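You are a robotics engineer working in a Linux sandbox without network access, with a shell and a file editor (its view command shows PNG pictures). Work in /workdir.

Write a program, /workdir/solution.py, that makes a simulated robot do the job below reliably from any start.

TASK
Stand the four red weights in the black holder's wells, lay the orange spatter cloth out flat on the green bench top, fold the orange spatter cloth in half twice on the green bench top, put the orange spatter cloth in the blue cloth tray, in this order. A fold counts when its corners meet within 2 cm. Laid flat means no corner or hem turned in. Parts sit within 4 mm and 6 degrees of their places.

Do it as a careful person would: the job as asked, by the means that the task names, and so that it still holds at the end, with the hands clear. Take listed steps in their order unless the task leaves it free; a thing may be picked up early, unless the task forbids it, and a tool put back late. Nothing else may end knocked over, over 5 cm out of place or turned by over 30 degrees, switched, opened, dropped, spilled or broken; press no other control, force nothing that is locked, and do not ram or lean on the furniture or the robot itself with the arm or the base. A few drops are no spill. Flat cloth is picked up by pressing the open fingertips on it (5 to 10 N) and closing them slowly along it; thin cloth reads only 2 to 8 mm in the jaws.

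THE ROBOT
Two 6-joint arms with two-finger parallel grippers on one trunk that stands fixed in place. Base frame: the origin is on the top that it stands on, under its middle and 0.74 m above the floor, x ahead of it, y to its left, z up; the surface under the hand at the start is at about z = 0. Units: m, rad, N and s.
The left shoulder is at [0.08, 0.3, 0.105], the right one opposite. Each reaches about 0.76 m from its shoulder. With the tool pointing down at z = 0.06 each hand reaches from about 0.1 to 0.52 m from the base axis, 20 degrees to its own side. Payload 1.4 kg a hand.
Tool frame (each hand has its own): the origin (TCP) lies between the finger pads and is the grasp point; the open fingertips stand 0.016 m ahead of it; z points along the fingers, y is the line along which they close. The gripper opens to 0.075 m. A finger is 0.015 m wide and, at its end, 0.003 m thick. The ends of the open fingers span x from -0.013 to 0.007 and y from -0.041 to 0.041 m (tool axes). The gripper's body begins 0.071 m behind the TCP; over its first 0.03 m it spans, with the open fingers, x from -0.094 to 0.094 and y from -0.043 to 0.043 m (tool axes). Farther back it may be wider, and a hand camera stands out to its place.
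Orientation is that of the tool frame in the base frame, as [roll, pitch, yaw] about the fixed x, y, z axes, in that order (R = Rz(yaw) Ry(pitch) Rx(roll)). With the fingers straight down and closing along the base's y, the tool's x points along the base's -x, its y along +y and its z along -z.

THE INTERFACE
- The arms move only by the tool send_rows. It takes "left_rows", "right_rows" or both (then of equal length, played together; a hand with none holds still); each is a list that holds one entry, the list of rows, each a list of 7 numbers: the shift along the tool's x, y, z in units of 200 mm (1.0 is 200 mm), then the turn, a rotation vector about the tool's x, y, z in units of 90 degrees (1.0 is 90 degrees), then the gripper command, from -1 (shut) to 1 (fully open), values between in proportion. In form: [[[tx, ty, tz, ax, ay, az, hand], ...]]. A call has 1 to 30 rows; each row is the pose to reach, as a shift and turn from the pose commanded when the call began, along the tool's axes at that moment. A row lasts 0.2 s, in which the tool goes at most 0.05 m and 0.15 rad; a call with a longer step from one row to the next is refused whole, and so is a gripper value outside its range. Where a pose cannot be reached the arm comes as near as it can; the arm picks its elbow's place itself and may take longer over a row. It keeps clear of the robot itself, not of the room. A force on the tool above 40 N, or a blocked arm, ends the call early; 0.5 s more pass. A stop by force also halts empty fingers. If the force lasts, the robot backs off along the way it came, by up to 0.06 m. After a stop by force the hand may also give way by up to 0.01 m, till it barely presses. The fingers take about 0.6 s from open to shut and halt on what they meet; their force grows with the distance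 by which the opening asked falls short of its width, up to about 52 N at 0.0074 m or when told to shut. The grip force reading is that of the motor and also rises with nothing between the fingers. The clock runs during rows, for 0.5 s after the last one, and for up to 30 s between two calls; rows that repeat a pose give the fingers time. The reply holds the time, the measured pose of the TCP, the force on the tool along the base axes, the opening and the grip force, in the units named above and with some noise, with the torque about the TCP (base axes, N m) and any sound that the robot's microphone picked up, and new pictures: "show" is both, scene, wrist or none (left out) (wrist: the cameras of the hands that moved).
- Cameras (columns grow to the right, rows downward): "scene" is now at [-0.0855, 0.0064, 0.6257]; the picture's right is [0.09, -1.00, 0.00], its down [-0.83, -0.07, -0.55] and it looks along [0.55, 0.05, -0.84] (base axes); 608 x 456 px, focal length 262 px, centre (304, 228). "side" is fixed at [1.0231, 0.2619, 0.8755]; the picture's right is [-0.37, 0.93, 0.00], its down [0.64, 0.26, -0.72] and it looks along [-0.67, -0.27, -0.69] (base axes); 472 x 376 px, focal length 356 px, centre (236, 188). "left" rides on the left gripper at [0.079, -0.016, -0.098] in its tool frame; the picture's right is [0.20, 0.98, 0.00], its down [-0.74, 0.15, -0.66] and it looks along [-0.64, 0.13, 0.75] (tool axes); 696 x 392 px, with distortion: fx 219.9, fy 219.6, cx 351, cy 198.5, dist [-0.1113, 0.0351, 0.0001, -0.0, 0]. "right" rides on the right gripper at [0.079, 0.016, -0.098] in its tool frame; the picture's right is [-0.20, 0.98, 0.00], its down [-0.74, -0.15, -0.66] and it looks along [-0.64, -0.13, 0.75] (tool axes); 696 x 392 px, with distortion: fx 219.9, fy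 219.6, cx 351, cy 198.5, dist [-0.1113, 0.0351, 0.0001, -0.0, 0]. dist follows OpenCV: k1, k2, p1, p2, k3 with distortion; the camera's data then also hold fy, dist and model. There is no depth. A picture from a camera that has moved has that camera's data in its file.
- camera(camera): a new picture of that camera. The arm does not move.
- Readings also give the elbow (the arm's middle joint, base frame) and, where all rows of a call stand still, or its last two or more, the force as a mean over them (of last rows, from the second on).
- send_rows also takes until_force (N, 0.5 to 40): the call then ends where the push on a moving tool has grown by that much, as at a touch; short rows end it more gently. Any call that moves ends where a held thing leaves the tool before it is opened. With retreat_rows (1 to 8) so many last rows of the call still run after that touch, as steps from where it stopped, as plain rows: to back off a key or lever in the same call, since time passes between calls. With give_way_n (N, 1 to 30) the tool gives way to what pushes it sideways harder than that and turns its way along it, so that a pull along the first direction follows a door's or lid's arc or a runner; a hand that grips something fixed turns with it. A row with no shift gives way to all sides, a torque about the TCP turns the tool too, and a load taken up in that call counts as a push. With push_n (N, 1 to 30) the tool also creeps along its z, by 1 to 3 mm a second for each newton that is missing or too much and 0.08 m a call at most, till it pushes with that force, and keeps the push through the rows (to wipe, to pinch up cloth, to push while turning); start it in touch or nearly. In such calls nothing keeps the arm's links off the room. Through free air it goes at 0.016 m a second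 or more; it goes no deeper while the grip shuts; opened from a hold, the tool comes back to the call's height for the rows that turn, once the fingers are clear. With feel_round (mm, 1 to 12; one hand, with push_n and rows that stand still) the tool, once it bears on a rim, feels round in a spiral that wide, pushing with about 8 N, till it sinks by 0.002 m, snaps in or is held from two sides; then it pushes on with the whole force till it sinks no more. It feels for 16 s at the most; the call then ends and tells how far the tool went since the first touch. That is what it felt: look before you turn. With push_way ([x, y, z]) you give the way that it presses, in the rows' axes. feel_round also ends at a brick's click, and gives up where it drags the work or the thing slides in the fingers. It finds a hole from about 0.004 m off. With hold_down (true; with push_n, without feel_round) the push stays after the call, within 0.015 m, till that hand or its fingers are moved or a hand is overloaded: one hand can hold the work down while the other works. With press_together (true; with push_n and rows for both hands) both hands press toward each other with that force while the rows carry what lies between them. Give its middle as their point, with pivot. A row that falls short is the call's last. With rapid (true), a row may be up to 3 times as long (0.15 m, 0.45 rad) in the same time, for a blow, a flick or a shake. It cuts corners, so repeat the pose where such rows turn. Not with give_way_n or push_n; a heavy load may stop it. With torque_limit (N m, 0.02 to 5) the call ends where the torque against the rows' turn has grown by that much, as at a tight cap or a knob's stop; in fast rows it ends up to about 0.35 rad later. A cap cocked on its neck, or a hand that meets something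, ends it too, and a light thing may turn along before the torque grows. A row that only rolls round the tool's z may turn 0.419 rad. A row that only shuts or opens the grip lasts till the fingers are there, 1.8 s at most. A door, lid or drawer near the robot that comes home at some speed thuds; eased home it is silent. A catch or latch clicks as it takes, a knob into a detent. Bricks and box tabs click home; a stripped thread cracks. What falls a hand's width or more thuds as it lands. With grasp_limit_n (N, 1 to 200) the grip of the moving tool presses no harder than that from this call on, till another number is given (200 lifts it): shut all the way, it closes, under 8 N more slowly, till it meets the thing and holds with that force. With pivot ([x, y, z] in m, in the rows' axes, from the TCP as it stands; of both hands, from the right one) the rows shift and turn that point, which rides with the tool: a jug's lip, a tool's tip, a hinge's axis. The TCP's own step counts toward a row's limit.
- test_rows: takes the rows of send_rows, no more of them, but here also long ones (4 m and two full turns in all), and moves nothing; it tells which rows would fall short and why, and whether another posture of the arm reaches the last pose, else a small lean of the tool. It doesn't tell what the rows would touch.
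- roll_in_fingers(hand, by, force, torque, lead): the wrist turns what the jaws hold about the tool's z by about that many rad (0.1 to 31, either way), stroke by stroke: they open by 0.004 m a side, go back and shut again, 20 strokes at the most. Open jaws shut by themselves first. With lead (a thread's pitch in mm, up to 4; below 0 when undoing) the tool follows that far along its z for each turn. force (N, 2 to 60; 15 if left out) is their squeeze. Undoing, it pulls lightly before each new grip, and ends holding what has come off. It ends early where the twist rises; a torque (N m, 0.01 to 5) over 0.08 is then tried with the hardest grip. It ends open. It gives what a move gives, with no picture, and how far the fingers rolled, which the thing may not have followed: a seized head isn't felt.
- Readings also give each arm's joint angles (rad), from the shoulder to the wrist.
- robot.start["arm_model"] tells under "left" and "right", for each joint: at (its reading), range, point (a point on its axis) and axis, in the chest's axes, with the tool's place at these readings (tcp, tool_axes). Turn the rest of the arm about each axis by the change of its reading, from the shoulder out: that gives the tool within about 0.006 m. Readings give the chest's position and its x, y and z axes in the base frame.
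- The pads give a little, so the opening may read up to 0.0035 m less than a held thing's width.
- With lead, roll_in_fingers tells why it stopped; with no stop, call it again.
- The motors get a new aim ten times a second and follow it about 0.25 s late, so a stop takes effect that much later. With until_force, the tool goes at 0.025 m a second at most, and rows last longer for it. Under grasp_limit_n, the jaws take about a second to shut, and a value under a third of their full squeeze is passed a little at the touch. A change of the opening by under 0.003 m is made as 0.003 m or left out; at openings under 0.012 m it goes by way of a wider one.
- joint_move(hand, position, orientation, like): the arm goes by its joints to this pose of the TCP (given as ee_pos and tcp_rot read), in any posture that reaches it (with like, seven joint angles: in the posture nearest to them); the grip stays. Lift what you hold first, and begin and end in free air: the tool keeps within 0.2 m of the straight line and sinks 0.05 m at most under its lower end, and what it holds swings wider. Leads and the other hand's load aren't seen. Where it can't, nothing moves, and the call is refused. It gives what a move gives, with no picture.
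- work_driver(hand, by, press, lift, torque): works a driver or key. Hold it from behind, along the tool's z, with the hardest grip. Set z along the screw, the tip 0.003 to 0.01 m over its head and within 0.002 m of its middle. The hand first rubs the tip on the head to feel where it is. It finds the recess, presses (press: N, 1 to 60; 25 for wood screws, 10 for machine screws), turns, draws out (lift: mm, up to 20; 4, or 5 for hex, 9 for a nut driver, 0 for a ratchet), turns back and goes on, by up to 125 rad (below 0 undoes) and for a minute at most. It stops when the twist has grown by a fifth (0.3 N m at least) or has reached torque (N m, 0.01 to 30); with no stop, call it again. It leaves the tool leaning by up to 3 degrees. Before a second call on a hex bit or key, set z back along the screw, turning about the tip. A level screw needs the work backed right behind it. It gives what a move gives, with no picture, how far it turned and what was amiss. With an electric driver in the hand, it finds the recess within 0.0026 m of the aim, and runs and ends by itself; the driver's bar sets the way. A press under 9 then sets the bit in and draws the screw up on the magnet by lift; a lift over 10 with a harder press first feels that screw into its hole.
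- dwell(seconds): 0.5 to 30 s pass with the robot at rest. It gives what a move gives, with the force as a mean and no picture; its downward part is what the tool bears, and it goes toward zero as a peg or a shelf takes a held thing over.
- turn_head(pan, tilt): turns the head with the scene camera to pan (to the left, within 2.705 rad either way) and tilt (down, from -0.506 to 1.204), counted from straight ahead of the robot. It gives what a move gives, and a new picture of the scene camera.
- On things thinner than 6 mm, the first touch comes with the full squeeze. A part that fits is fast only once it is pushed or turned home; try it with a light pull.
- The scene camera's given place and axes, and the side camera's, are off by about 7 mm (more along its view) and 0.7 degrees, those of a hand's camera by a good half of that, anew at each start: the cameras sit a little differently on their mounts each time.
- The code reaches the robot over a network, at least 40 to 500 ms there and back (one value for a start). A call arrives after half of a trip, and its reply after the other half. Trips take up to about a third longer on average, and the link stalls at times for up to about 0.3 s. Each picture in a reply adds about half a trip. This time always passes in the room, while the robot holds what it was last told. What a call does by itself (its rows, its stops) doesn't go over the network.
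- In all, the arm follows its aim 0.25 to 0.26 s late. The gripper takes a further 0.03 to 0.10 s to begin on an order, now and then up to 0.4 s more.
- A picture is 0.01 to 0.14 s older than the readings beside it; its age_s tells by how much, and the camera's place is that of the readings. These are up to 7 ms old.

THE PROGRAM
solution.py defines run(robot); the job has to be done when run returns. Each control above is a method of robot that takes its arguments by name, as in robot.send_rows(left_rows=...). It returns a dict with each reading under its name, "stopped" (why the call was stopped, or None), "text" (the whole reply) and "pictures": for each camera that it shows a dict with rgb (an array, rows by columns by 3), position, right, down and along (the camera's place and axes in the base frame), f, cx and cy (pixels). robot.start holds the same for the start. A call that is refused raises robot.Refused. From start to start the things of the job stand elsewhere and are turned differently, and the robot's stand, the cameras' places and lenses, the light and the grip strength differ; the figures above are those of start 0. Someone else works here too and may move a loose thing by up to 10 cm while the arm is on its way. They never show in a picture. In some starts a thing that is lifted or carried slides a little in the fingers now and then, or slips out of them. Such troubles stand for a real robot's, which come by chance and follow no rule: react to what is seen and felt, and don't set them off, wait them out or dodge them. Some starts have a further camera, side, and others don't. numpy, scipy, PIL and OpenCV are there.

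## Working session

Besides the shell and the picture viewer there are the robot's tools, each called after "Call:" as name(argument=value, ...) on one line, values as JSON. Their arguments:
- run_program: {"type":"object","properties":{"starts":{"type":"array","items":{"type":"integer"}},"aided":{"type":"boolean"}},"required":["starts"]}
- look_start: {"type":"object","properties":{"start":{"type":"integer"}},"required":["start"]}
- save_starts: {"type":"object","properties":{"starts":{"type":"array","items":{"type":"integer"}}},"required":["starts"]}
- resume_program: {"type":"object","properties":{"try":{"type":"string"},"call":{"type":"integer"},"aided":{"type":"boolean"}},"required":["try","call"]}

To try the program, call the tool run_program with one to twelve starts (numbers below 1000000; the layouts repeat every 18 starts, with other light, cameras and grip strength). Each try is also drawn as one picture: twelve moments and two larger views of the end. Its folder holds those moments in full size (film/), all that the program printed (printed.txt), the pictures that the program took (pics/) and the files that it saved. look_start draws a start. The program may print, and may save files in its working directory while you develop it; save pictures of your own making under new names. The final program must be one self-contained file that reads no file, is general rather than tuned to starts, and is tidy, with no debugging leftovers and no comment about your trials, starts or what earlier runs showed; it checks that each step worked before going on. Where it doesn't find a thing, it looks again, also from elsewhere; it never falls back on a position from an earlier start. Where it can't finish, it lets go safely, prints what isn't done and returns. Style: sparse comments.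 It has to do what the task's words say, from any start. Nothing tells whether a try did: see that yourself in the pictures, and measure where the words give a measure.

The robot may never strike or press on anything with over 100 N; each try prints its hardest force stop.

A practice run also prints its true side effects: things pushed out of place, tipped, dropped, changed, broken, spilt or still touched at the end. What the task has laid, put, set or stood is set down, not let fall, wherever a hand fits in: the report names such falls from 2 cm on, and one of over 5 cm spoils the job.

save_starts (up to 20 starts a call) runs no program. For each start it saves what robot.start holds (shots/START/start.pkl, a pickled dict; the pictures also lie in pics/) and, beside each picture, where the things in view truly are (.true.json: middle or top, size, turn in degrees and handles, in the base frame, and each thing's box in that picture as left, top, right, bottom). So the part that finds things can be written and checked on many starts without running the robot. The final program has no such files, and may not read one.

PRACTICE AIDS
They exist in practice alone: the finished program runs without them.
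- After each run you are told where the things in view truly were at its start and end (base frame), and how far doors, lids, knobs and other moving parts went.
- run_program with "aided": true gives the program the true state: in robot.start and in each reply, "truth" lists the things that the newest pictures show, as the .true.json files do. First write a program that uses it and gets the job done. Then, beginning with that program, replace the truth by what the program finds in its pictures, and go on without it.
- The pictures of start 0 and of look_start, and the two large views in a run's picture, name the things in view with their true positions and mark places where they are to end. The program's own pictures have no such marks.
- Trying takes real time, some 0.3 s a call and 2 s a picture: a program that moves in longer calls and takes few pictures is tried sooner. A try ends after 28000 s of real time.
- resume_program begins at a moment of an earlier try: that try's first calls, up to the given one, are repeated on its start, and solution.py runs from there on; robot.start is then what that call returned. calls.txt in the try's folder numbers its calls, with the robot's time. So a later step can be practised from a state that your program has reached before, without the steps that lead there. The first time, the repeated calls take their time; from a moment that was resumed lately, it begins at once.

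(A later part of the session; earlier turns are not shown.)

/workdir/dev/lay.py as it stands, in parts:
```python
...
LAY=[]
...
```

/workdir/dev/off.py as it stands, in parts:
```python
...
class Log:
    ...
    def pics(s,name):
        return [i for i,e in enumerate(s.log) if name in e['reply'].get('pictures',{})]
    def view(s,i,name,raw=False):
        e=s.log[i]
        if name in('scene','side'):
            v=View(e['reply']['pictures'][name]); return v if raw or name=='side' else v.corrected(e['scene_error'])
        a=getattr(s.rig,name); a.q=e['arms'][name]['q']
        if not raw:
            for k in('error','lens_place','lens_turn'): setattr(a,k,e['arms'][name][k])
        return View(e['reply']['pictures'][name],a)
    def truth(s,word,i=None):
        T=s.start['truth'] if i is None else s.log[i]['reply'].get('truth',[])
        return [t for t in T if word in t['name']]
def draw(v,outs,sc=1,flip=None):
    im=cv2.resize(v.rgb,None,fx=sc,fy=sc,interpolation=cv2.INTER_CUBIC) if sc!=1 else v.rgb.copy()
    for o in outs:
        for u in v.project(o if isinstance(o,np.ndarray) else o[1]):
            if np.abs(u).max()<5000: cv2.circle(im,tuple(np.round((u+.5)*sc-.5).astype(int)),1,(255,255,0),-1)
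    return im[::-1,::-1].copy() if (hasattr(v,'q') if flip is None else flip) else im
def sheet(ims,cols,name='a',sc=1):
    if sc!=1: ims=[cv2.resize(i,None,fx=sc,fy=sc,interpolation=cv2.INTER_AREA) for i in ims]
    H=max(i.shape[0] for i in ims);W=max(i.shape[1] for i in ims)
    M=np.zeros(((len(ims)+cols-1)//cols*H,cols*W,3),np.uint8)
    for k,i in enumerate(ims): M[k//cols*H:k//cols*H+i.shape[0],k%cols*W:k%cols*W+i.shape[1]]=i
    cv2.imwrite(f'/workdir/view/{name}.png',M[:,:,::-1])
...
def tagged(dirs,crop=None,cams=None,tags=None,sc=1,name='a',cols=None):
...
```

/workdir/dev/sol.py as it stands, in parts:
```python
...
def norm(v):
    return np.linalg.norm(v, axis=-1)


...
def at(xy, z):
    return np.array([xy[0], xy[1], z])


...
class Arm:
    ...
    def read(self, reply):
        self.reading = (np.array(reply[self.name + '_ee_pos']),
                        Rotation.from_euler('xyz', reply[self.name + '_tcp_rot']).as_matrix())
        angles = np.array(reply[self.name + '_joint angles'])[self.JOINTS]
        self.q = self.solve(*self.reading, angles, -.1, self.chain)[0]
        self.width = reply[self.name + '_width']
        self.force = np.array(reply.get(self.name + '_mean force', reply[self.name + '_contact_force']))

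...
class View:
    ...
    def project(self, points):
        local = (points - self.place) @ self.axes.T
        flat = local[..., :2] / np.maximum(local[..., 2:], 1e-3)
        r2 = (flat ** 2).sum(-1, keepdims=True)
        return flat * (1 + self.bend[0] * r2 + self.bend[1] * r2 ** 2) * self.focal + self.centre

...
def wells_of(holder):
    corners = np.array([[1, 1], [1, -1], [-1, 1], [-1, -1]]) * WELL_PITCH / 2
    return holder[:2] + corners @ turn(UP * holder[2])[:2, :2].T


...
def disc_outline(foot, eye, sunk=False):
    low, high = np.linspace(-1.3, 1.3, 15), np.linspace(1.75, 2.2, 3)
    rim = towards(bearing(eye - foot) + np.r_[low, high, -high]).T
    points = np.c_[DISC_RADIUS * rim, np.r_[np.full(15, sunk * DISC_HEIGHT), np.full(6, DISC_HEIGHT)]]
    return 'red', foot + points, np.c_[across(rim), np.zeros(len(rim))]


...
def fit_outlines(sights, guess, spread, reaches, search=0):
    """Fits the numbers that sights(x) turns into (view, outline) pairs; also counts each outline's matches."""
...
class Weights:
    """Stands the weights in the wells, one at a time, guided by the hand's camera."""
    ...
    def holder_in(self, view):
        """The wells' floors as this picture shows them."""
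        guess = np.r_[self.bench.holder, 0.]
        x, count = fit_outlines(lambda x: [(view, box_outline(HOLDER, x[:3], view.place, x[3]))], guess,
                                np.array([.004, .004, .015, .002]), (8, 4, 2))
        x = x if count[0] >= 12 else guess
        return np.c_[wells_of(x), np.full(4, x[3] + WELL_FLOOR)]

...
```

View /workdir/view/a.png

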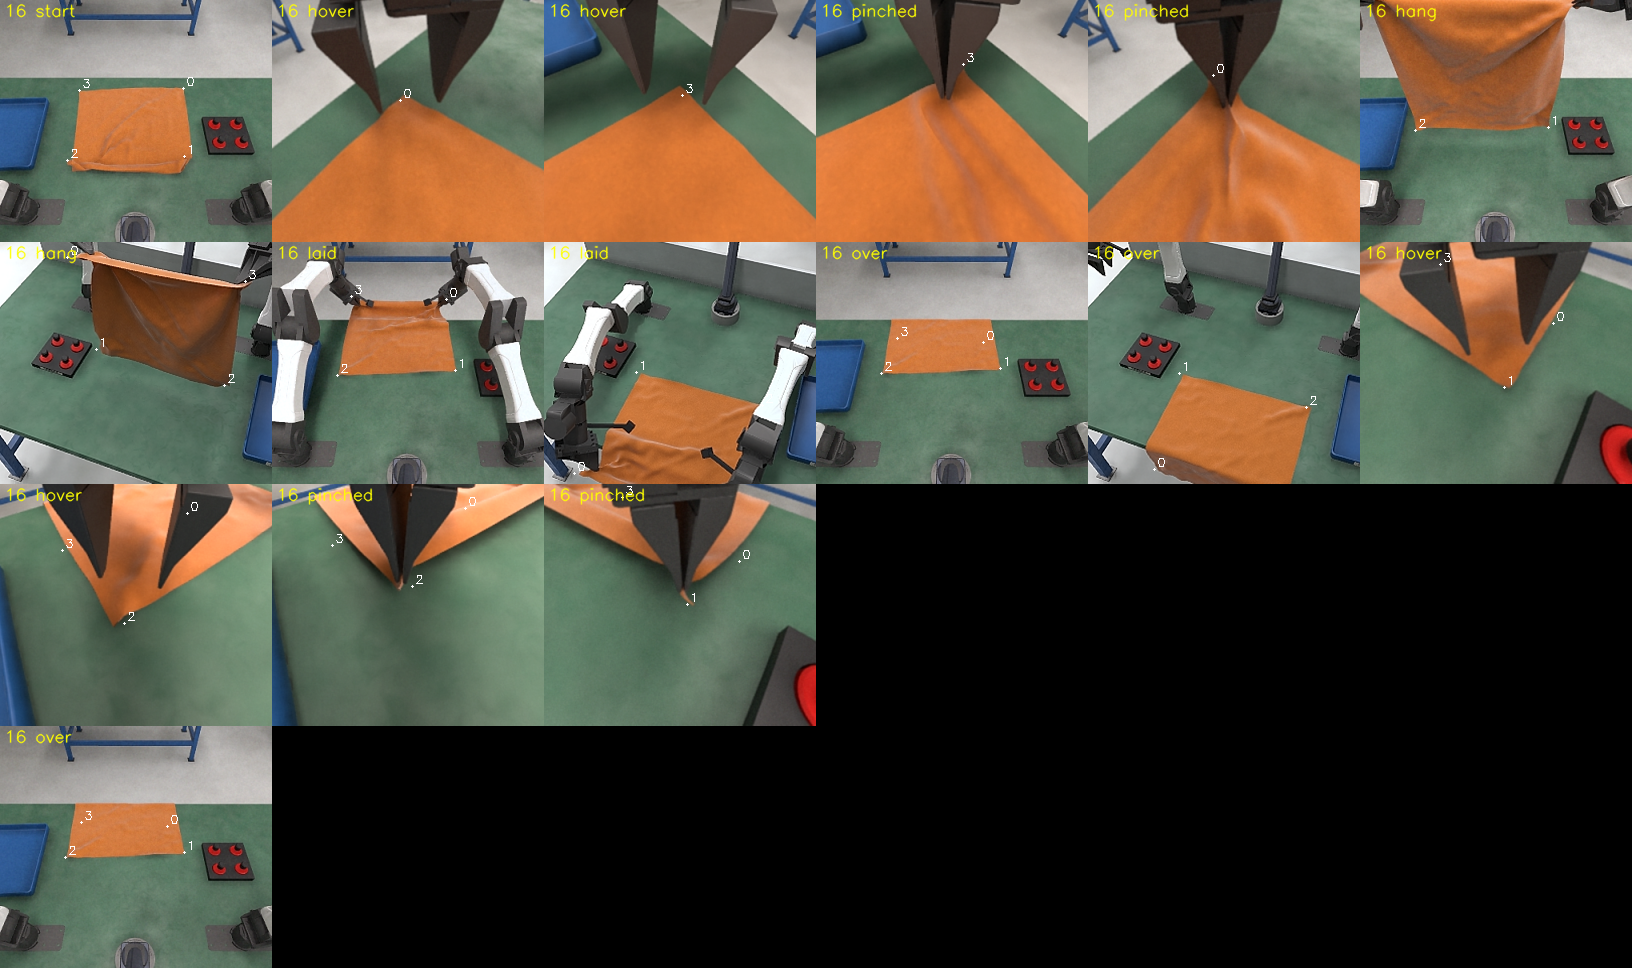

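```bash
cd /workdir/dev; for r in 011 012; do grep -v '^ \|^Traceback\|^$' ../runs/${r}_start16/dbg.txt | cut -c1-170 | head -26; done; python3 -c "
from off import *
tagged(['../runs/012_start16'],cols=6,sc=.8)"
```

```text
[133 335] MAP 0.018 0 -0.5 left hand would fall short: row 15, 16, 17 (row 15: the arm would meet the robot's body; short by 0.007 m and 0.0 rad; no clear posture reaches
[134 335] MAP 0.018 0 -0.25 left hand would fall short: row 12, 13, 14, 15, 16, 17 (row 12: the arm would meet the robot's body; short by 0.005 m and 0.0 rad; no clear po
[135 335] MAP 0.018 0 0 left hand would fall short: row 9, 10, 11, 12, 13, 14, 15, 16, 17 (row 9: the arm would meet the robot's body; short by 0.004 m and 0.0 rad; no cl
[136 335] MAP 0.018 0 0.3 left hand would fall short: row 7, 8, 9, 10, 11, 12, 13, 14, 15, 16, 17 (row 7: the arm would meet the robot's body; short by 0.006 m and 0.0 ra
[137 335] MAP 0.018 0.5 -0.5 every row is in reach
[138 335] MAP 0.018 0.5 -0.25 left hand would fall short: row 17 (row 17: the arm would meet the robot's body; short by 0.012 m and 0.0 rad; no clear posture reaches the 
[139 335] MAP 0.018 0.5 0 left hand would fall short: row 14, 15, 16, 17 (row 14: the arm would meet the robot's body; short by 0.012 m and 0.0 rad; no clear posture reac
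[140 335] MAP 0.018 0.5 0.3 left hand would fall short: row 7, 8, 9, 10, 11, 12, 13, 14, 15, 16, 17 (row 7: the arm would meet the robot's body; short by 0.011 m and 0.0 
[141 335] MAP 0.018 1.0 -0.5 every row is in reach
[142 335] MAP 0.018 1.0 -0.25 every row is in reach
[143 335] MAP 0.018 1.0 0 every row is in reach
[144 335] MAP 0.018 1.0 0.3 left hand would fall short: row 11, 12, 13, 14, 16, 17 (row 11: the arm would meet the robot's body; short by 0.005 m and 0.0 rad; no clear po
[145 335] MAP 0.018 1.5 -0.5 every row is in reach
[146 335] MAP 0.018 1.5 -0.25 every row is in reach
[147 335] MAP 0.018 1.5 0 left hand would fall short: row 17 (row 17: the arm would meet the robot's body; short by 0.007 m and 0.0 rad; no clear posture reaches the last
[148 335] MAP 0.018 1.5 0.3 left hand would fall short: row 14, 15, 16, 17 (row 14: the arm would meet the robot's body; short by 0.004 m and 0.0 rad; no clear posture re
[149 335] MAP 0.045 0 -0.5 left hand would fall short: row 15, 16, 17 (row 15: the arm would meet the robot's body; short by 0.008 m and 0.0 rad; no clear posture reaches
[150 335] MAP 0.045 0 -0.25 left hand would fall short: row 12, 13, 14, 15, 16, 17 (row 12: the arm would meet the robot's body; short by 0.005 m and 0.0 rad; no clear po
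[151 335] MAP 0.045 0 0 left hand would fall short: row 9, 10, 11, 12, 13, 14, 15, 16, 17 (row 9: the arm would meet the robot's body; short by 0.004 m and 0.0 rad; no cl
[152 335] MAP 0.045 0 0.3 left hand would fall short: row 7, 8, 9, 10, 11, 12, 13, 14, 15, 16, 17 (row 7: the arm would meet the robot's body; short by 0.01 m and 0.0 rad
[153 335] MAP 0.045 0.5 -0.5 every row is in reach
[154 335] MAP 0.045 0.5 -0.25 left hand would fall short: row 17 (row 17: the arm would meet the robot's body; short by 0.007 m and 0.0 rad; no clear posture reaches the 
[155 335] MAP 0.045 0.5 0 left hand would fall short: row 14, 15, 16, 17 (row 14: the arm would meet the robot's body; short by 0.011 m and 0.0 rad; no clear posture reac
[156 335] MAP 0.045 0.5 0.3 left hand would fall short: row 11, 12, 13, 14, 15, 16, 17 (row 11: the arm would meet the robot's body; short by 0.012 m and 0.0 rad; no clea
[157 335] MAP 0.045 1.0 -0.5 every row is in reach
[158 335] MAP 0.045 1.0 -0.25 every row is in reach
[131 0] mid 0.03672539213484282
[132 0] SNAP start [[0.536, -0.192, 0.001], [0.224, -0.158, 0.017], [0.214, 0.215, 0.004], [0.519, 0.22, 0.002]] 0.83 w 0.0749 0.0749
[132 0] stance left [0.5021 0.2016] 0.0498609284160803 -1
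[132 0] stance right [ 0.5176 -0.1751] 0.10686673154189025 -1
[133 335] SHORT left goal [0.5    0.1994 0.066 ] is [0.5039 0.1799 0.0296]
[133 335] SHORT right goal [ 0.5105 -0.1686  0.0662] is [ 0.5084 -0.1661  0.0226]
[134 337] SHORT left goal [0.5    0.1994 0.016 ] is [0.5035 0.1796 0.0207]
[135 340] SHORT left goal [0.5    0.1994 0.016 ] is [0.5043 0.1769 0.0202]
[136 342] SHORT left goal [0.5    0.1994 0.046 ] is [0.506  0.1794 0.0243]
[136 342] SHORT right goal [ 0.512  -0.1699  0.0463] is [ 0.508  -0.1663  0.0214]
[136 342] pinched [('left', 0.0), ('right', 0.0014)]
[139 344] SHORT left goal [0.42   0.2227 0.25  ] is [0.4255 0.2085 0.2168]
[139 344] SHORT right goal [ 0.42   -0.1493  0.25  ] is [ 0.4183 -0.1557  0.2068]
[140 347] SHORT left goal [0.3    0.2227 0.44  ] is [0.2995 0.2159 0.4073]
[140 347] SHORT right goal [ 0.3    -0.1493  0.44  ] is [ 0.2931 -0.1554  0.3939]
[142 347] SNAP hang [[0.337, -0.164, 0.38], [0.33, -0.201, 0.03], [0.286, 0.083, 0.021], [0.348, -0.123, 0.029]] 0.15 w 0.0 0.001
[143 349] SHORT left goal [0.33   0.2227 0.38  ] is [0.3381 0.2137 0.3384]
[143 349] SHORT right goal [ 0.33   -0.1493  0.38  ] is [ 0.3314 -0.1505  0.3311]
[144 354] SHORT left goal [0.62   0.2227 0.07  ] is [0.6227 0.196  0.019 ]
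[144 354] SHORT right goal [ 0.62   -0.1493  0.07  ] is [ 0.6164 -0.1477  0.0252]
[145 356] SHORT left goal [0.67   0.2227 0.04  ] is [0.6762 0.1925 0.0031]
[145 356] SHORT right goal [ 0.67   -0.1493  0.04  ] is [ 0.6658 -0.1487 -0.007 ]
[147 356] SNAP laid [[0.688, -0.171, -0.044], [0.426, -0.229, 0.005], [0.312, 0.063, 0.012], [0.421, -0.154, 0.001]] 0.34 w 0.0 0.001
[148 359] SHORT left goal [0.65   0.2227 0.1   ] is [0.6629 0.1941 0.0798]
[148 359] SHORT right goal [ 0.65   -0.1493  0.1   ] is [ 0.6502 -0.1484  0.0676]
[149 365] SHORT left goal [0.0936 0.578  0.14  ] is [0.1185 0.5824 0.099 ]
```

View /workdir/view/a.png

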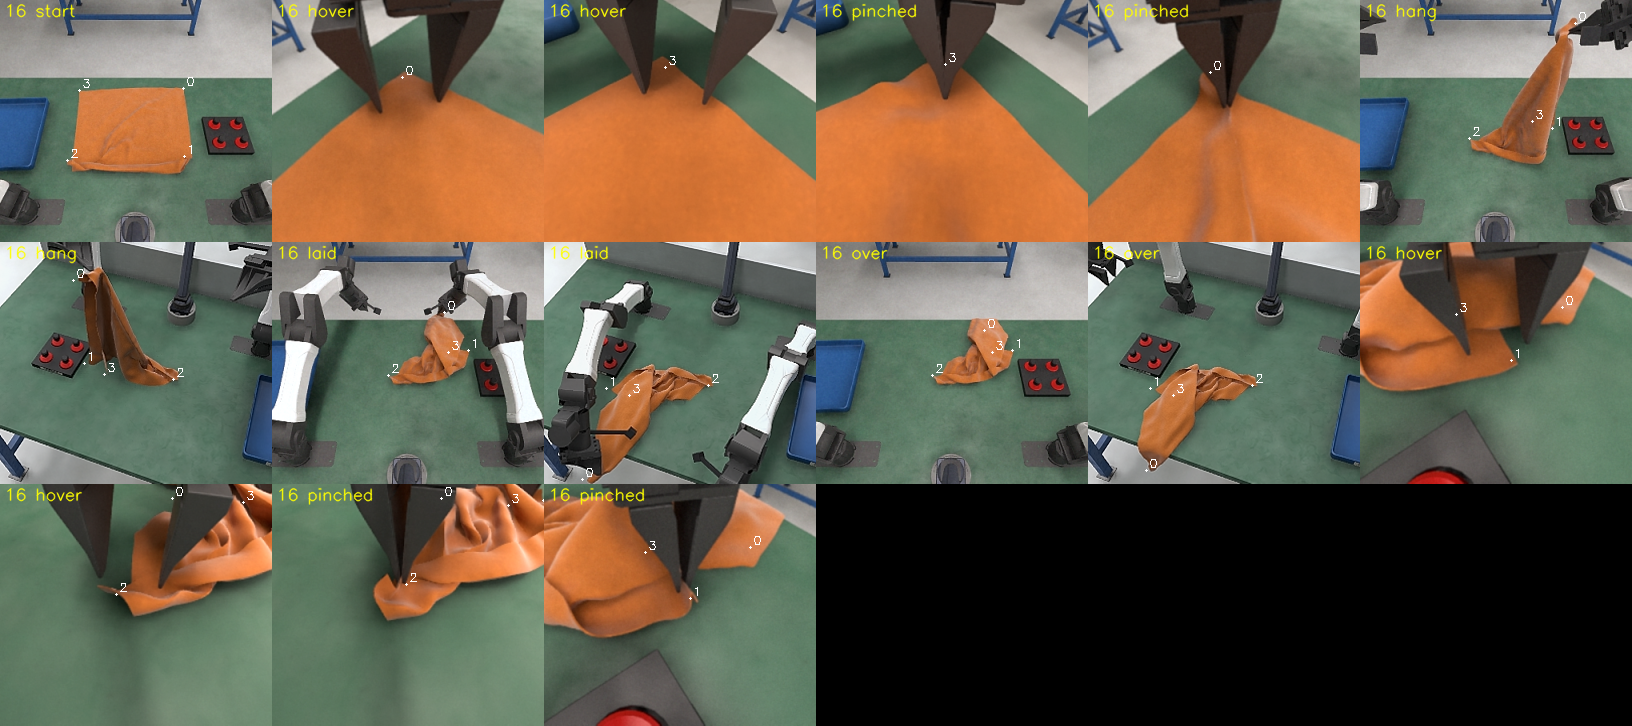

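```bash
cd /workdir/dev; for r in 010_start0 010_start16; do grep 'SNAP\|span\|pinched\|stance\|STOP\|REACH' ../runs/${r}/dbg.txt | cut -c1-150 | head -22; done; python3 -c "
from off import *
tagged(['../runs/010_start0','../runs/010_start16'],cols=7,sc=.72,tags=['kite','hover','tri','edge','start'])"
```

```text
[57 157] SNAP start [[0.328, -0.189, 0.001], [0.403, -0.066, 0.002], [0.209, 0.06, 0.001], [0.334, -0.161, 0.05]] 0.19 w 0.075 0.0455
[58 157] stance left [0.2339 0.0577] 0.03444962911937122 1
[61 177] pinched left 0.0021
[66 191] SNAP kite [[0.402, -0.114, 0.001], [0.422, 0.091, 0.001], [0.399, 0.394, 0.161], [0.425, 0.064, 0.001]] 0.3 w 0.0018 0.0455
[67 191] stance right [ 0.3704 -0.0902] 0.08124024904376276 1
[70 206] STOPPED stopped in row 14 (right hand): the held thing left the tool; the commanded pose is now the measured one
    got = h.pinch({arm: (point, R)}, **k); dbg('pinched', arm.name, arm.width)
[83 209] SNAP start [[0.245, -0.031, 0.001], [0.344, 0.072, 0.002], [0.155, 0.233, 0.001], [0.251, -0.006, 0.033]] 0.19 w 0.0749 0.0451
[84 209] stance left [0.1799 0.2356] 0.017341495413026885 1
[87 226] pinched left 0.0021
[92 239] SNAP kite [[0.369, -0.004, 0.001], [0.338, 0.139, 0.002], [0.398, 0.463, 0.156], [0.371, 0.25, 0.001]] 0.31 w 0.0021 0.0451
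[93 239] stance right [0.3492 0.0027] 0.02523097947226637 1
[97 258] pinched right 0.0032
[100 262] span 0.44999999999999996 0.44471408521992367 [ 3.1 -2.   3.5] [3.2 2.7 4. ] 0.0018 0.0032
[101 263] span 0.48 0.47512754081490105 [ 2.3 -0.8  3.7] [2.4 3.1 4.1] 0.0018 0.0032
[102 264] span 0.51 0.5066992298774043 [ 2.7 -1.7  2.7] [1.8 2.7 4. ] 0.0018 0.0032
[103 266] span 0.54 0.534936011773261 [ 2.6 -1.5  1.8] [3.6 2.5 4.2] 0.0018 0.0032
[104 267] span 0.5700000000000001 0.5627322673138896 [ 2.6 -2.1  3.1] [1.9 3.8 3.7] 0.0018 0.0032
[111 285] SNAP triangle [[0.214, -0.058, 0.025], [0.419, 0.024, 0.001], [0.219, 0.341, 0.082], [0.419, 0.046, 0.001]] 0.39 w 0.0021 0.0602
[112 285] stance right [0.3942 0.0428] 0.08149032006415434 -1
[115 303] pinched right 0.0024
[118 309] span 0.36 0.3536106345539296 [ 2.  -2.9  4.7] [2.7 3.1 4.8] 0.0018 0.0024
[119 310] span 0.39 0.3733332844727306 [ 1.5 -4.4  5.9] [0.8 3.8 1. ] 0.0018 0.0024
[120 311] span 0.42000000000000004 0.38078501061325737 [ 0.6 -6.7  2.5] [2.3 7.4 4.7] 0.0018 0.0024
[122 311] SNAP edge [[0.404, -0.191, 0.073], [0.425, -0.153, 0.402], [0.41, 0.219, 0.431], [0.413, 0.193, 0.073]] 0.12 w 0.0018 0.0024
[127 323] SNAP laid [[0.543, -0.192, 0.001], [0.231, -0.157, 0.005], [0.199, 0.215, 0.027], [0.524, 0.22, 0.002]] 0.78 w 0.0018 0.0024
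[127 323] put stance left 0.004054821732452108
[127 323] put stance right inf
[130 329] SNAP flat [[0.536, -0.192, 0.001], [0.224, -0.158, 0.017], [0.214, 0.215, 0.004], [0.519, 0.22, 0.002]] 0.83 w 0.0451 0.0451
```

View /workdir/view/a.png

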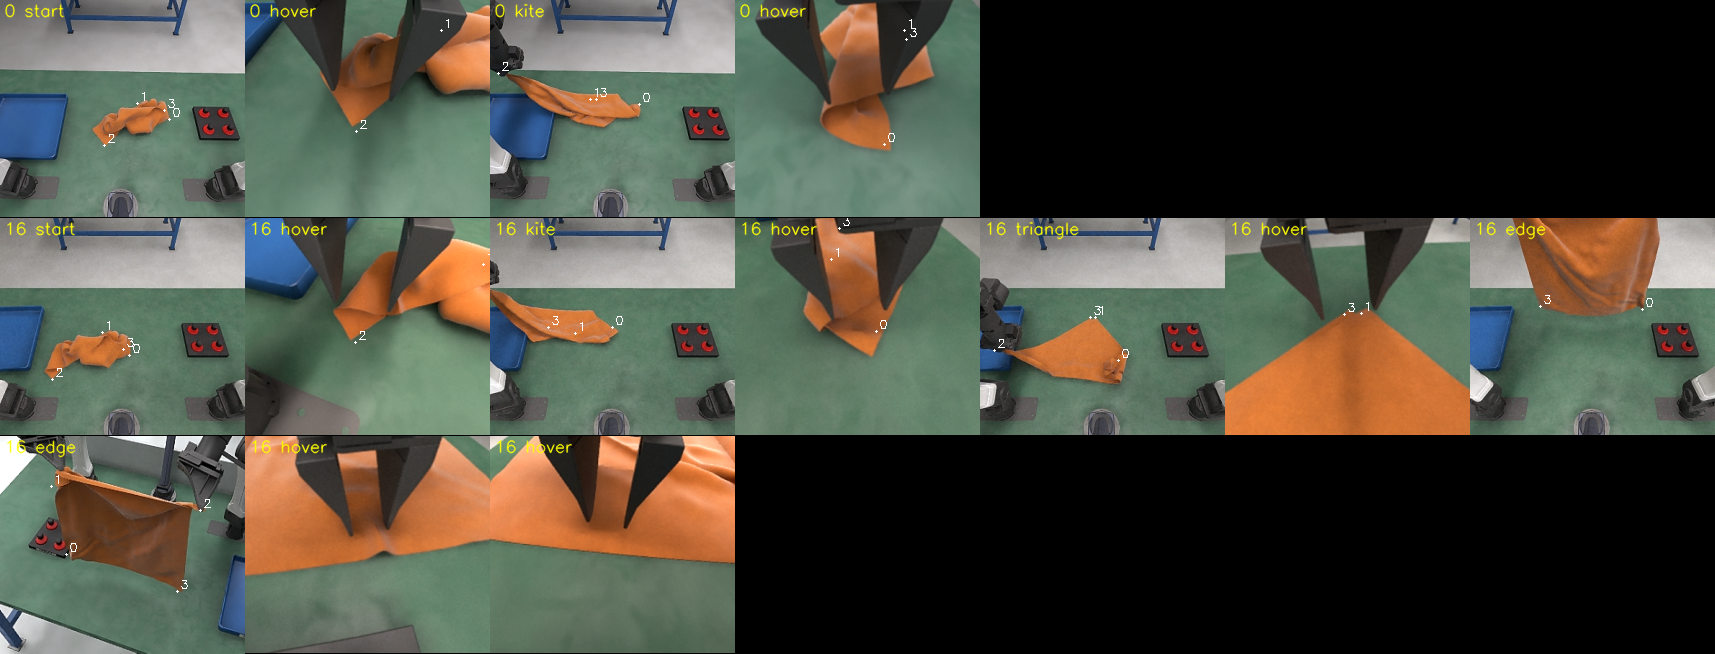

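```bash
cd /workdir/dev; cat t_plan.py t_hover.py | cut -c1-260; python3 -c "
from off import *
L=Log('../runs/029_start16'); a=L.rig.left
print(a.points,a.axes,a.low,a.high,a.home,a.tcp)
print(L.start['pictures']['scene'].keys())
e=L.log[-2]['reply']['pictures']; print({k:(v['position'],v['along']) for k,v in e.items()})"
```

```text
from off import *
from lay import LAY
L=Log('../runs/027_start16'); A,B=L.rig.arms
def held(u, facing, lean, tilt=0., trail=None):
    R = tool(bearing(u * facing), lean * facing)
    return R if not tilt else turn(tilt * at(-across(trail), 0)) @ R
def pts(a,q):
    R,t,P=np.eye(3),np.zeros(3),[]
    for axis,point,angle in zip(a.axes,a.points,q-a.home):
        P.append(R@point+t); Q=turn(axis*angle); t,R=t+R@(point-Q@point),R@Q
    return np.array(P)
def stance(c,phi,F,N):
    n=towards(phi); far,near=c+.087*n,c-.087*n
    for fl in np.arange(0,.55,.1):
        R=tool(phi,fl)
        if F.reaches(at(far,.016),R) and F.reaches(at(far,.045),R): break
    else: return -1,9,9
    PF=pts(F,F.solve(at(far,.03),R)[0]); best=(-1,9,9)
    for nl in np.arange(min(.3+.7*fl,.65),.66,.1):
        Q=tool(phi,nl); p=at(near,.03)
        if not N.reaches(p,Q): continue
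        PN=pts(N,N.solve(p,Q)[0])
        if norm(PN[3:,:2]).min()<.11: continue
        best=max(best,(min(norm(PN[3:]-PF[2]).min(),norm(PF[3:]-PN[2]).min()),fl,nl))
    return best
def inside(box,h,P):
    return (np.abs((P-box[:2])@turn(UP*box[2])[:2,:2]).max(1)-h).min()
rim=np.array([[x,y] for x in np.linspace(-.103,.103,7) for y in np.linspace(-.205,.205,15)])
for s,l in enumerate(LAY):
    row=[]
    for deg in (0,10,-10,20,-20,30):
        phi=np.radians(deg); best=(-1,)
        for x in np.arange(.33,.44,.02):
            for y in np.arange(-.12,.22,.015):
                c=np.array([x,y]); P=c+rim@turn(UP*phi)[:2,:2].T
                room=min(inside(l['tray'],.14,P),inside(l['holder'],.072,P))
                if room<(-.008 if s in(6,11) else .004) or P[:,0].max()>l['far']-.02: continue
                n=towards(phi); ends=[c-.085*n+a.side*.187*across(n) for a in (A,B)]
                if not all(a.reaches(at(e,.02),held(-a.side*across(n),1,0,.45,n)) for a,e in zip((A,B),ends)): continue
                for F,N in((A,B),(B,A)):
                    if F.side*deg<0: continue
                    d,fl,nl=stance(c,phi,F,N); best=max(best,(min(d,.18)-.05*fl,d,fl,nl,F.name[0],x,y))
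        row.append('%d: '%deg+('--' if best[0]<0 else 'd%.0f f%.1f n%.1f %s %.2f %.2f'%(best[1]*1000,*best[2:])))
    print(s,' | '.join(row),flush=True)
from off import *
L=Log('../runs/019_start16'); ims=[]
for i,e in enumerate(L.log):
    if e.get('tag') in('hover',):
        C=np.array(L.truth('spatter',i)[0]['own_corners'])
        for n in e['reply']['pictures']:
            v=L.view(i,n); P=Patch(v,.002,.002)
            m=C[:,:2].mean(0); out=[]
            for c in C:
                r=P.corner(c[:2],unit(m-c[:2]),length=.12,width=.03); out.append(None if r is None else np.round((r[0]-c[:2])*1000,1))
            print(n,'hand',v.hand[0],out)
            # pnp on edges
            def sights(x):
                pts=[];tan=[]
                Q=C if np.cross(C[1]-C[0],C[2]-C[1])[2]>0 else C[::-1]
                for k in range(4):
                    a,b=Q[k],Q[(k+1)%4]; s=np.linspace(.03,.97,40)[:,None]; pts.append(a+s*(b-a)); tan.append(np.tile(unit(b-a),(40,1)))
                p=np.vstack(pts); p[:,2]=.002
                return [(v.corrected(x),('orange',p,np.vstack(tan)))]
            x,c=fit_outlines(sights,np.zeros(6),np.r_[[.03]*3,[.015]*3],(14,8,4,2))
            w=v.corrected(x); loc=v.axes@(v.hand[0]+TIP*v.hand[1][:,2]-v.place); tip=w.place+loc@w.axes
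            print(x,c,'tip error',(tip-(v.hand[0]+TIP*v.hand[1][:,2]))*1000,'rot',np.degrees(turn_of(w.axes.T@v.axes)))
            ims.append(draw(w,[sights(np.zeros(6))[0][1]]))
for i,e in enumerate(L.log[:10]):
    T=L.truth('spatter',i); print(e['n'],e.get('tag'),np.array(T[0]['own_corners'])[:,0] if T else None, [L.rig.arms[k].true(e['arms'][n]['q'],e['arms'][n]['error'])[0] for k,n in enumerate(('left','right'))])
sheet(ims,2,sc=1.3)
[[0.0599 0.3    0.0641]
 [0.0799 0.2998 0.105 ]
 [0.1919 0.2986 0.3441]
 [0.444  0.296  0.3533]
 [0.4829 0.2956 0.279 ]
 [0.4432 0.2955 0.244 ]] [[ 0.      0.     -1.    ]
 [ 0.0104  0.9999  0.    ]
 [ 0.0104  0.9999  0.    ]
 [ 0.0104  0.9999  0.    ]
 [ 0.9999 -0.0104 -0.0076]
 [ 0.0077  0.0157  0.9998]] [-2.5831 -1.5359  0.25   -1.5359  0.0349 -2.0595] [3.0194 2.0595 3.0543 1.5359 3.1067 2.0595] [0.0103 0.4382 1.336  1.3746 1.5551 0.0152] [0.3982 0.2932 0.1134]
dict_keys(['position', 'right', 'down', 'along', 'f', 'cx', 'cy', 'age_s'])
{'scene': (array([-0.086 ,  0.    ,  0.6248]), array([ 0.5397,  0.0002, -0.8419]))}
```

```bash
cd /workdir/dev; cat ../src/*.py > sol.py; time python3 - <<'E'
src=open('t_plan.py').read().replace("for s,l in enumerate(LAY):","for s,l in [(k,LAY[k]) for k in (6,11,1,16)]:").replace("(0,10,-10,20,-20,30)","(0,5,10,15,-10)")
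exec(src)
E
grep -n 'fetch\|grip\|offset\|fit\|check' ../runs/010_start6/dbg.txt | tail -22 | cut -c1-150
```

```text
6 0: d115 f0.0 n0.6 l 0.33 0.16 | 5: d134 f0.0 n0.6 l 0.33 0.16 | 10: d143 f0.0 n0.6 l 0.33 0.18 | 15: d141 f0.0 n0.6 l 0.35 0.18 | -10: --
11 0: d179 f0.4 n0.6 l 0.33 -0.09 | 5: d186 f0.3 n0.6 l 0.33 -0.07 | 10: -- | 15: -- | -10: d147 f0.0 n0.6 r 0.35 -0.09
1 0: d143 f0.1 n0.6 r 0.33 -0.01 | 5: d162 f0.1 n0.6 l 0.33 -0.01 | 10: d159 f0.2 n0.6 l 0.39 0.00 | 15: d181 f0.3 n0.6 l 0.41 0.00 | -10: d167 f0.1 n0.6 r 0.35 -0.01
16 0: d179 f0.4 n0.6 r 0.33 0.09 | 5: d162 f0.1 n0.6 l 0.33 -0.01 | 10: d174 f0.0 n0.6 l 0.33 0.00 | 15: d194 f0.0 n0.6 l 0.33 0.00 | -10: d183 f0.1 n0.6 r 0.33 0.03
real	0m9.581s
user	0m9.460s
sys	0m0.128s
```

```bash
cd /workdir/dev; python3 - <<'E'
from off import *
L=Log('../runs/010_start6')
idx=L.pics('right'); ims=[]
for i in idx[5:]:
    v=L.view(i,'right'); T=[np.array(t['centre']) for t in L.truth('weight',i)]
    p,R=v.hand
    if not T: continue
    c=min(T,key=lambda c:norm(c-p))
    if abs(L.log[i]['reply']['right_width']-.052)<.003:
        g=at(c,0)
        x2=fit_outlines(lambda x: [(v, disc_outline(at(x, 0), v.place))], c[:2], .006, (5, 3), search=16)
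        x3=fit_outlines(lambda x: [(v, disc_outline(x, v.place))], at(x2[0],0), .008, (5, 3,2))
        print(L.log[i]['n'],'r %.2f'%norm(p[:2]-[.06,-.3]),'lean %.0f'%np.degrees(np.arccos(-R[2,2])),'2d',(x2[0]-c[:2])*1000,x2[1],'3d',(x3[0]-g)*1000,x3[1])
        ims.append(draw(v,[disc_outline(x3[0],v.place)],2)[280:680,500:900])
sheet(ims,4)
E
```

```text
12 r 0.42 lean 3 2d [ 5.061  -0.5272] [15] 3d [-3.5077 -6.019  16.0644] [20]
13 r 0.47 lean 12 2d [ 5.9426 -1.621 ] [15] 3d [-1.6015 -4.7539 16.2726] [19]
24 r 0.39 lean 4 2d [ 0.0202 -1.6642] [15] 3d [-3.5616 -1.7499 10.3523] [18]
34 r 0.47 lean 16 2d [ 7.9226 -4.6759] [9] 3d [ 9.9428 -5.0891 -1.8569] [9]
50 r 0.52 lean 28 2d [13.2884 -1.7969] [12] 3d [-0.4799 -6.254  15.3639] [18]Traceback (most recent call last):
  File "<stdin>", line 9, in <module>
KeyError: 'right_width'
```

View /workdir/view/a.png

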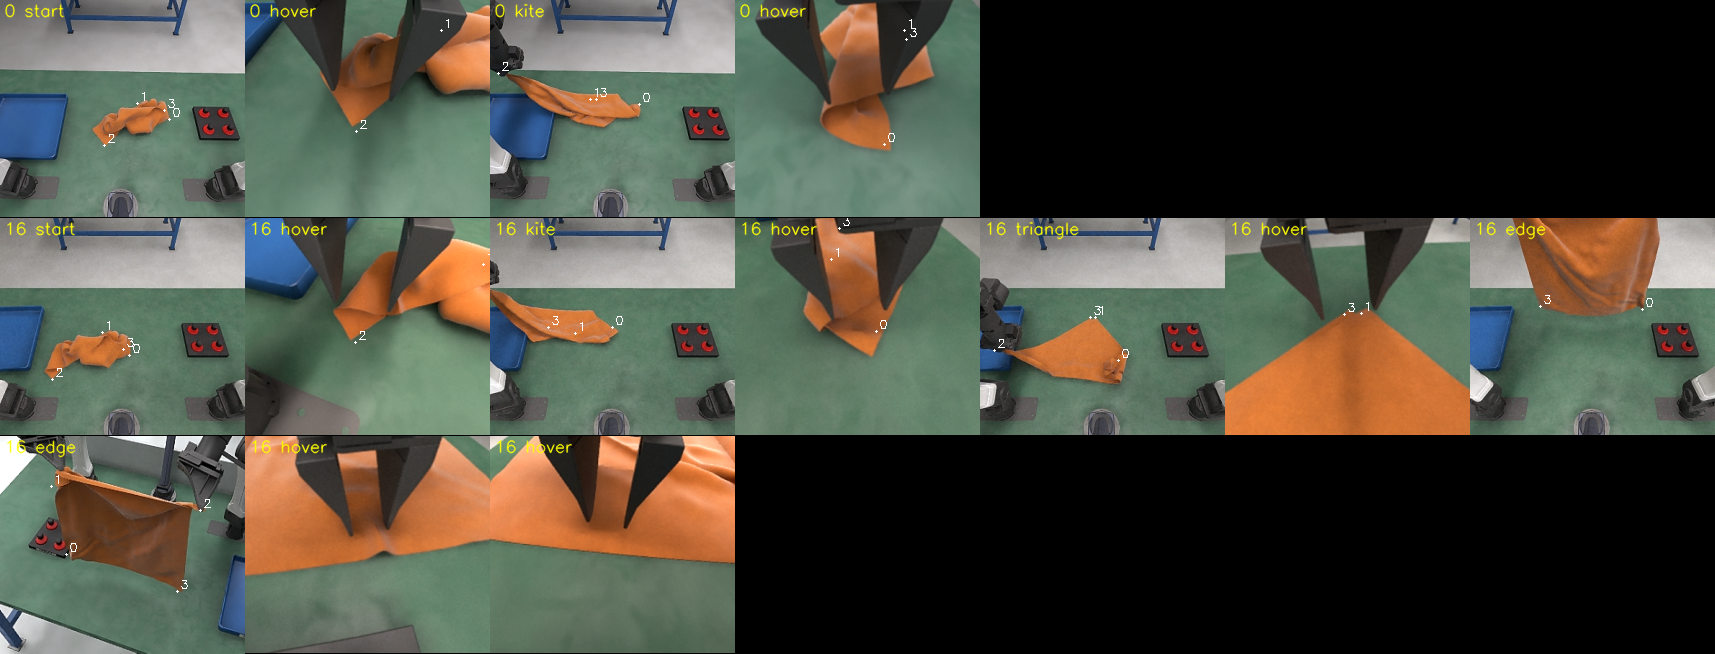

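```bash
cd /workdir/dev; cat > t_disc.py <<'E'
from off import *
ims=[]
for d in sys.argv[1:]:
  L=Log('../runs/'+d); print(d, np.round(np.degrees(L.log[20]['arms']['right']['error'][:6]),1), L.log[20]['arms']['right']['error'][6:], L.holder)
  for i in L.pics('right')[5:]:
    v=L.view(i,'right'); T=[np.array(t['centre']) for t in L.truth('weight',i)]
    p,R=v.hand
    if not T: continue
    c=min(T,key=lambda c:norm(c-p))
    if abs(L.log[i]['reply'].get('right_width',0)-.052)<.003:
        g=at(c,0)
        x2=fit_outlines(lambda x: [(v, disc_outline(at(x, 0), v.place))], c[:2], .006, (5, 3), search=16)
        x3=fit_outlines(lambda x: [(v, disc_outline(x, v.place))], at(x2[0],0), .008, (5, 3,2))
        print(L.log[i]['n'],'r %.2f'%norm(p[:2]-[.06,-.3]),'lean %.0f'%np.degrees(np.arccos(-R[2,2])),'2d',np.round((x2[0]-c[:2])*1000),x2[1],'3d',np.round((x3[0]-g)*1000),x3[1])
        if d==sys.argv[1]:
            u=np.array([695,391])-v.project(c).astype(int); im=draw(v,[disc_outline(x3[0],v.place)],3); ims.append(im[u[1]*3-150:u[1]*3+150,u[0]*3-150:u[0]*3+150])
sheet(ims,5)
E
python3 t_disc.py 010_start6 010_start0 010_start16 009_start9 009_start12 010_start11
```

```text
010_start6 [-0.9 -2.3 -0.1  2.5  0.3 -1.5] [-0.0029  0.0017  0.0049] [ 0.3093 -0.1105 -0.0003]
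12 r 0.42 lean 3 2d [ 5. -1.] [15] 3d [-4. -6. 16.] [20]
13 r 0.47 lean 12 2d [ 6. -2.] [15] 3d [-2. -5. 16.] [19]
24 r 0.39 lean 4 2d [ 0. -2.] [15] 3d [-4. -2. 10.] [18]
34 r 0.47 lean 16 2d [ 8. -5.] [9] 3d [10. -5. -2.] [9]
50 r 0.52 lean 28 2d [13. -2.] [12] 3d [-0. -6. 15.] [18]
010_start0 [-0.6 -0.8  1.2 -0.  -1.7  0.9] [ 0.0017 -0.0029  0.0046] [ 0.309  -0.361   0.0025]
12 r 0.38 lean 5 2d [ 1. -5.] [15] 3d [-3. -3. 11.] [20]
23 r 0.41 lean 5 2d [ 0. -5.] [14] 3d [-3. -3. 11.] [19]
33 r 0.49 lean 16 2d [ 4. -6.] [15] 3d [-3. -2. 13.] [20]
45 r 0.49 lean 15 2d [ 7. -8.] [15] 3d [-2. -6. 13.] [21]
010_start16 [-0.2 -0.7 -0.2  2.3  1.   0.4] [ 0.0001 -0.0033  0.0023] [ 0.3087 -0.3111  0.0013]
12 r 0.38 lean 4 2d [-0. -4.] [14] 3d [-4. -2. 11.] [20]
24 r 0.38 lean 5 2d [ 1. -5.] [15] 3d [-3. -5. 11.] [20]
51 r 0.24 lean 4 2d [ 1. -3.] [15] 3d [-2. -4.  9.] [21]
61 r 0.45 lean 7 2d [-1. -4.] [14] 3d [-5. -1. 11.] [21]
71 r 0.45 lean 7 2d [ 3. -7.] [15] 3d [-3. -6. 12.] [20]
009_start9 [-1.1 -0.9  0.9  0.1 -1.6 -0.9] [ 0.0014 -0.0032  0.0042] None
12 r 0.36 lean 5 2d [ 6. -7.] [12] 3d [ 1. -5.  7.] [12]
23 r 0.37 lean 5 2d [ 6. -5.] [14] 3d [ 5. -5.  0.] [14]
34 r 0.39 lean 5 2d [ 5. -7.] [13] 3d [-1. -6. 12.] [17]
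43 r 0.46 lean 12 2d [ 7. -9.] [13] 3d [ 1. -8. 10.] [15]
009_start12 [-0.5 -1.3  0.9  3.   1.3 -2.2] [ 0.0007 -0.0032  0.0031] None
12 r 0.25 lean 4 2d [ 3. -4.] [15] 3d [ 0. -4.  7.] [18]
22 r 0.39 lean 5 2d [ 3. -6.] [15] 3d [-2. -4. 14.] [19]
31 r 0.38 lean 5 2d [ 1. -4.] [15] 3d [-3. -1. 13.] [19]
42 r 0.46 lean 8 2d [ 4. -7.] [14] 3d [-2. -5. 13.] [19]
73 r 0.35 lean 5 2d [ 1. -1.] [15] 3d [-3.  2. 12.] [19]
010_start11 [-1.1 -1.1  0.7  4.1  0.7 -0.4] [ 0.0013 -0.0071  0.0038] [ 0.2595 -0.3614  0.0024]
12 r 0.22 lean 4 2d [ 3. -6.] [14] 3d [-1. -6. 10.] [19]
22 r 0.36 lean 5 2d [ 1. -5.] [15] 3d [-2.  1. 14.] [20]
23 r 0.35 lean 4 2d [ 0. -5.] [14] 3d [-3. -1. 13.] [21]
24 r 0.35 lean 4 2d [-0. -6.] [12] 3d [-5. -1. 14.] [20]
152 r 0.16 lean 4 2d [2. 1.] [6] 3d [2. 3. 4.] [11]
159 r 0.16 lean 4 2d [2. 2.] [8] 3d [2. 2. 0.] [7]
```

View /workdir/view/a.png

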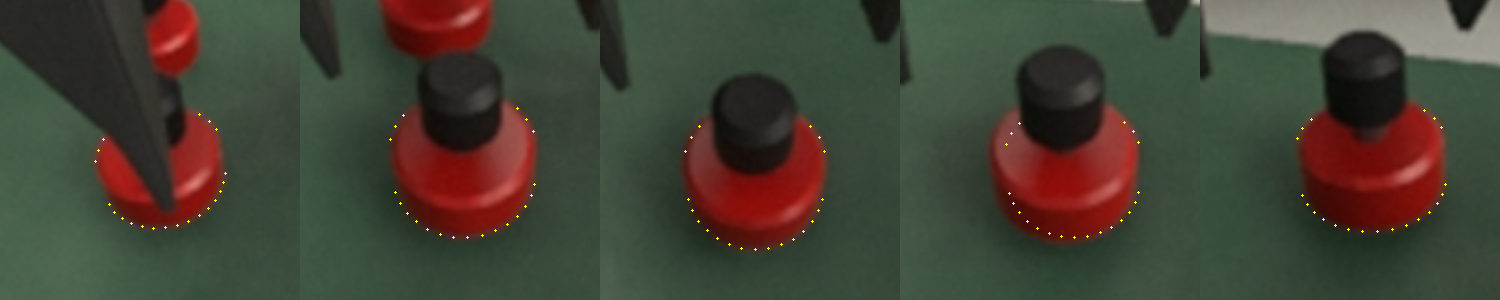

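```bash
cd /workdir/dev; python3 - <<'E'
from off import *
L=Log('../runs/010_start6'); print(L.truth('weight')[0])
import sol
for d in ('010_start6','010_start0','010_start16','009_start9','009_start12'):
  L=Log('../runs/'+d); out=[]
  for i in L.pics('right')[5:]:
    v=L.view(i,'right'); T=[np.array(t['centre']) for t in L.truth('weight',i)]
    p,R=v.hand
    if not T: continue
    c=min(T,key=lambda c:norm(c-p)); w=L.log[i]['reply'].get('right_width',0)
    if abs(w-.052)<.003 or abs(w-.021)<.005:
        def o(x):
            sol.DISC_RADIUS=x[2]; return [(v,sol.disc_outline(at(x,c[2]-.023),v.place))]
        x=fit_outlines(o,np.r_[c[:2],.021],np.array([.006,.006,.001]),(5,3,2),search=16)
        out.append('%s%.1f(%d,%.0f,%.0f|%.0f)'%('H' if w<.03 else 'o',x[0][2]*1000,x[1][0],*(x[0][:2]-c[:2])*1000,(p[2]-c[2]+.023)*1000))
  print(d,' '.join(out))
E
```

```text
{'name': 'red cloth weight', 'centre': [0.449, -0.206, 0.023], 'size': [0.04, 0.04, 0.046], 'yaw': -71.0, 'tilt': 0, 'foot_top_z': [0.0, 0.046]}
010_start6 o22.1(20,7,1|96) o22.3(19,9,-1|96) H21.1(19,4,0|35) H21.1(19,4,0|35) H21.1(19,3,-0|35) o21.4(18,2,-2|97) H21.6(17,8,-0|39) H21.6(17,8,-0|40) o21.4(14,9,-3|90) H21.4(20,4,-1|37) H21.6(20,5,-0|37) H21.6(20,5,-1|37) H21.5(20,5,-1|36) H21.5(20,6,-0|36) H21.7(20,6,-0|37) o22.8(17,16,-0|88) H21.9(20,9,0|35) H21.8(21,9,-0|36)
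010_start0 o21.4(20,3,-5|103) H21.3(19,2,-5|41) H21.2(19,1,-4|41) H21.2(19,1,-4|40) o21.3(19,2,-6|102) H21.5(18,-0,-2|40) H21.6(18,1,-3|41) o22.0(20,6,-7|92) H21.9(21,3,-4|38) H21.6(20,2,-4|37) H22.0(20,3,-4|38) H22.0(21,3,-4|38) o22.1(20,9,-8|89) H21.5(20,4,-5|39) H21.4(20,3,-5|38) H21.6(20,3,-5|39) H21.4(20,2,-5|38)
010_start16 o21.4(20,1,-5|97) H21.2(18,1,-3|41) H21.2(19,1,-2|41) H21.3(18,1,-3|42) H21.4(18,1,-3|42) o21.4(19,3,-5|103) H21.2(19,2,-4|40) H21.2(19,1,-4|40) H21.3(19,2,-4|41) H21.2(19,2,-3|41) H21.2(19,2,-4|40) H21.2(19,2,-3|40) H21.3(19,2,-3|40) H21.2(16,10,-3|39) H21.5(16,10,-3|39) H21.6(16,11,-3|39) o21.1(21,2,-3|97) H21.2(19,2,-4|42) H21.3(19,2,-3|42) o21.5(19,1,-5|94) H21.5(19,2,-4|38) H21.4(20,1,-4|37) o21.5(19,5,-7|94) H21.4(18,3,-5|37) H21.4(19,2,-4|37) H21.4(18,3,-4|37)
009_start9 o21.4(17,3,-5|102) H21.7(19,2,-3|41) H21.5(19,2,-2|40) H21.5(19,2,-2|40) o20.2(15,5,-5|101) H21.2(20,3,-3|40) H21.1(20,3,-4|40) H21.3(20,2,-4|41) o21.6(16,6,-6|103) H21.7(19,2,-3|42) o21.8(14,9,-8|95) H21.4(17,4,-4|39) H21.2(17,3,-4|38) H21.4(17,4,-4|38) H21.4(17,4,-5|39) H21.5(17,3,-4|39)
009_start12 o21.0(18,4,-3|97) H21.2(19,3,-4|42) H21.2(19,2,-3|42) o21.7(19,5,-6|99) H21.4(18,1,-2|40) o21.6(19,3,-4|101) H21.4(19,3,-4|40) H21.3(20,3,-4|40) H21.4(20,3,-4|41) o21.7(19,6,-7|96) H21.5(20,3,-4|40) H21.5(20,2,-3|40) H21.5(20,1,-3|40) H21.5(20,2,-3|40) H21.5(20,1,-3|40) H21.5(20,1,-3|40) H21.6(20,1,-4|40) H21.4(20,1,-3|39) H21.6(20,1,-3|40) H21.6(20,1,-4|40) o21.5(20,2,-2|104) H21.4(20,3,-4|44) H21.6(19,3,-4|45) H21.5(20,3,-4|44)
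```

```bash
cd /workdir/dev; cat > t_off.py <<'E'
from off import *
from lay import LAY
import sol
for d in ('010_start6','010_start0','010_start16','009_start9','009_start12','008_start7','008_start13','008_start3'):
  L=Log('../runs/'+d); H=LAY[int(d.split('start')[1])]['holder']; W=wells_of(H); res={}
  class B: holder=H; holder_arm=L.rig.right
  w=Weights(L.rig,B)
  for i in L.pics('right')[5:]:
    T=[np.array(t['centre']) for t in L.truth('weight',i)]
    if not T or abs(L.log[i]['reply'].get('right_width',0)-.021)>.005: continue
    v=L.view(i,'right'); p,R=v.hand
    c=min(T,key=lambda c:norm(c-p)); k=norm(W-c[:2]).argmin()
    if norm(W[k]-c[:2])>.012 or c[2]<.04: continue
    well=w.holder_in(v)[k]
    for r,sp in((.02,.0015),(.0213,.003)):
        sol.DISC_RADIUS=r
        f,n=fit_outlines(lambda x:[(v,disc_outline(x,v.place))],p-[0,0,.041],sp,(5,3,2),search=16)
        res.setdefault(r,[]).append(np.r_[((well-f)-(at(W[k],.005)-(c-[0,0,.023])))*1000,n])
  print(d,*[(r,len(x),np.round(np.median(x,0),1),np.round(np.std(x,0),1)) for r,x in res.items()],sep='\n   ')
E
python3 t_off.py
```

```text
010_start6
   (0.02, 12, array([-3.9, -1.1,  4.3, 13. ]), array([2. , 1.4, 2.4, 1.4]))
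   (0.0213, 12, array([-3.2, -0.9,  1.4, 20. ]), array([0.8, 0.4, 0.7, 1.2]))
010_start0
   (0.02, 13, array([-2.7,  1.2,  2.8, 14. ]), array([1.4, 0.4, 2. , 1.4]))
   (0.0213, 13, array([-2.3,  1.6,  1.2, 19. ]), array([0.9, 0.3, 0.8, 0.8]))
010_start16
   (0.02, 18, array([ 0.1,  0.2, -0.3, 15. ]), array([1.1, 0.4, 1.8, 0.2]))
   (0.0213, 18, array([-2.2,  0.7,  1.1, 19. ]), array([0.5, 0.4, 0.6, 0.6]))
009_start9
   (0.02, 12, array([-2.1,  0.8,  2.3, 15. ]), array([1.2, 0.4, 1.3, 0.5]))
   (0.0213, 12, array([-3.4,  1.1,  2. , 19. ]), array([1. , 0.4, 1.1, 1.4]))
009_start12
   (0.02, 17, array([-1. ,  0.3,  1.9, 15. ]), array([0.8, 0.5, 1.9, 2. ]))
   (0.0213, 17, array([-2.2,  0.7,  1.7, 20. ]), array([0.9, 0.4, 0.7, 0.6]))
008_start7
   (0.02, 10, array([-0.2,  0.1, -0.1, 15. ]), array([1.7, 0.3, 2.6, 0.6]))
   (0.0213, 10, array([-2.6,  0.4,  1.6, 19. ]), array([0.9, 0.3, 1. , 0.5]))
008_start13
   (0.02, 10, array([-1.6,  0.2,  1.9, 15. ]), array([0.8, 0.3, 1. , 0.3]))
   (0.0213, 10, array([-2.6,  0.5,  1.2, 19. ]), array([0.4, 0.5, 0.5, 0.5]))
008_start3
   (0.02, 9, array([-2.1,  0.8,  4.1, 14. ]), array([0.7, 0.5, 1.9, 1. ]))
   (0.0213, 9, array([-2.4,  0.9,  1. , 19. ]), array([0.5, 0.6, 0.9, 0.7]))
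```

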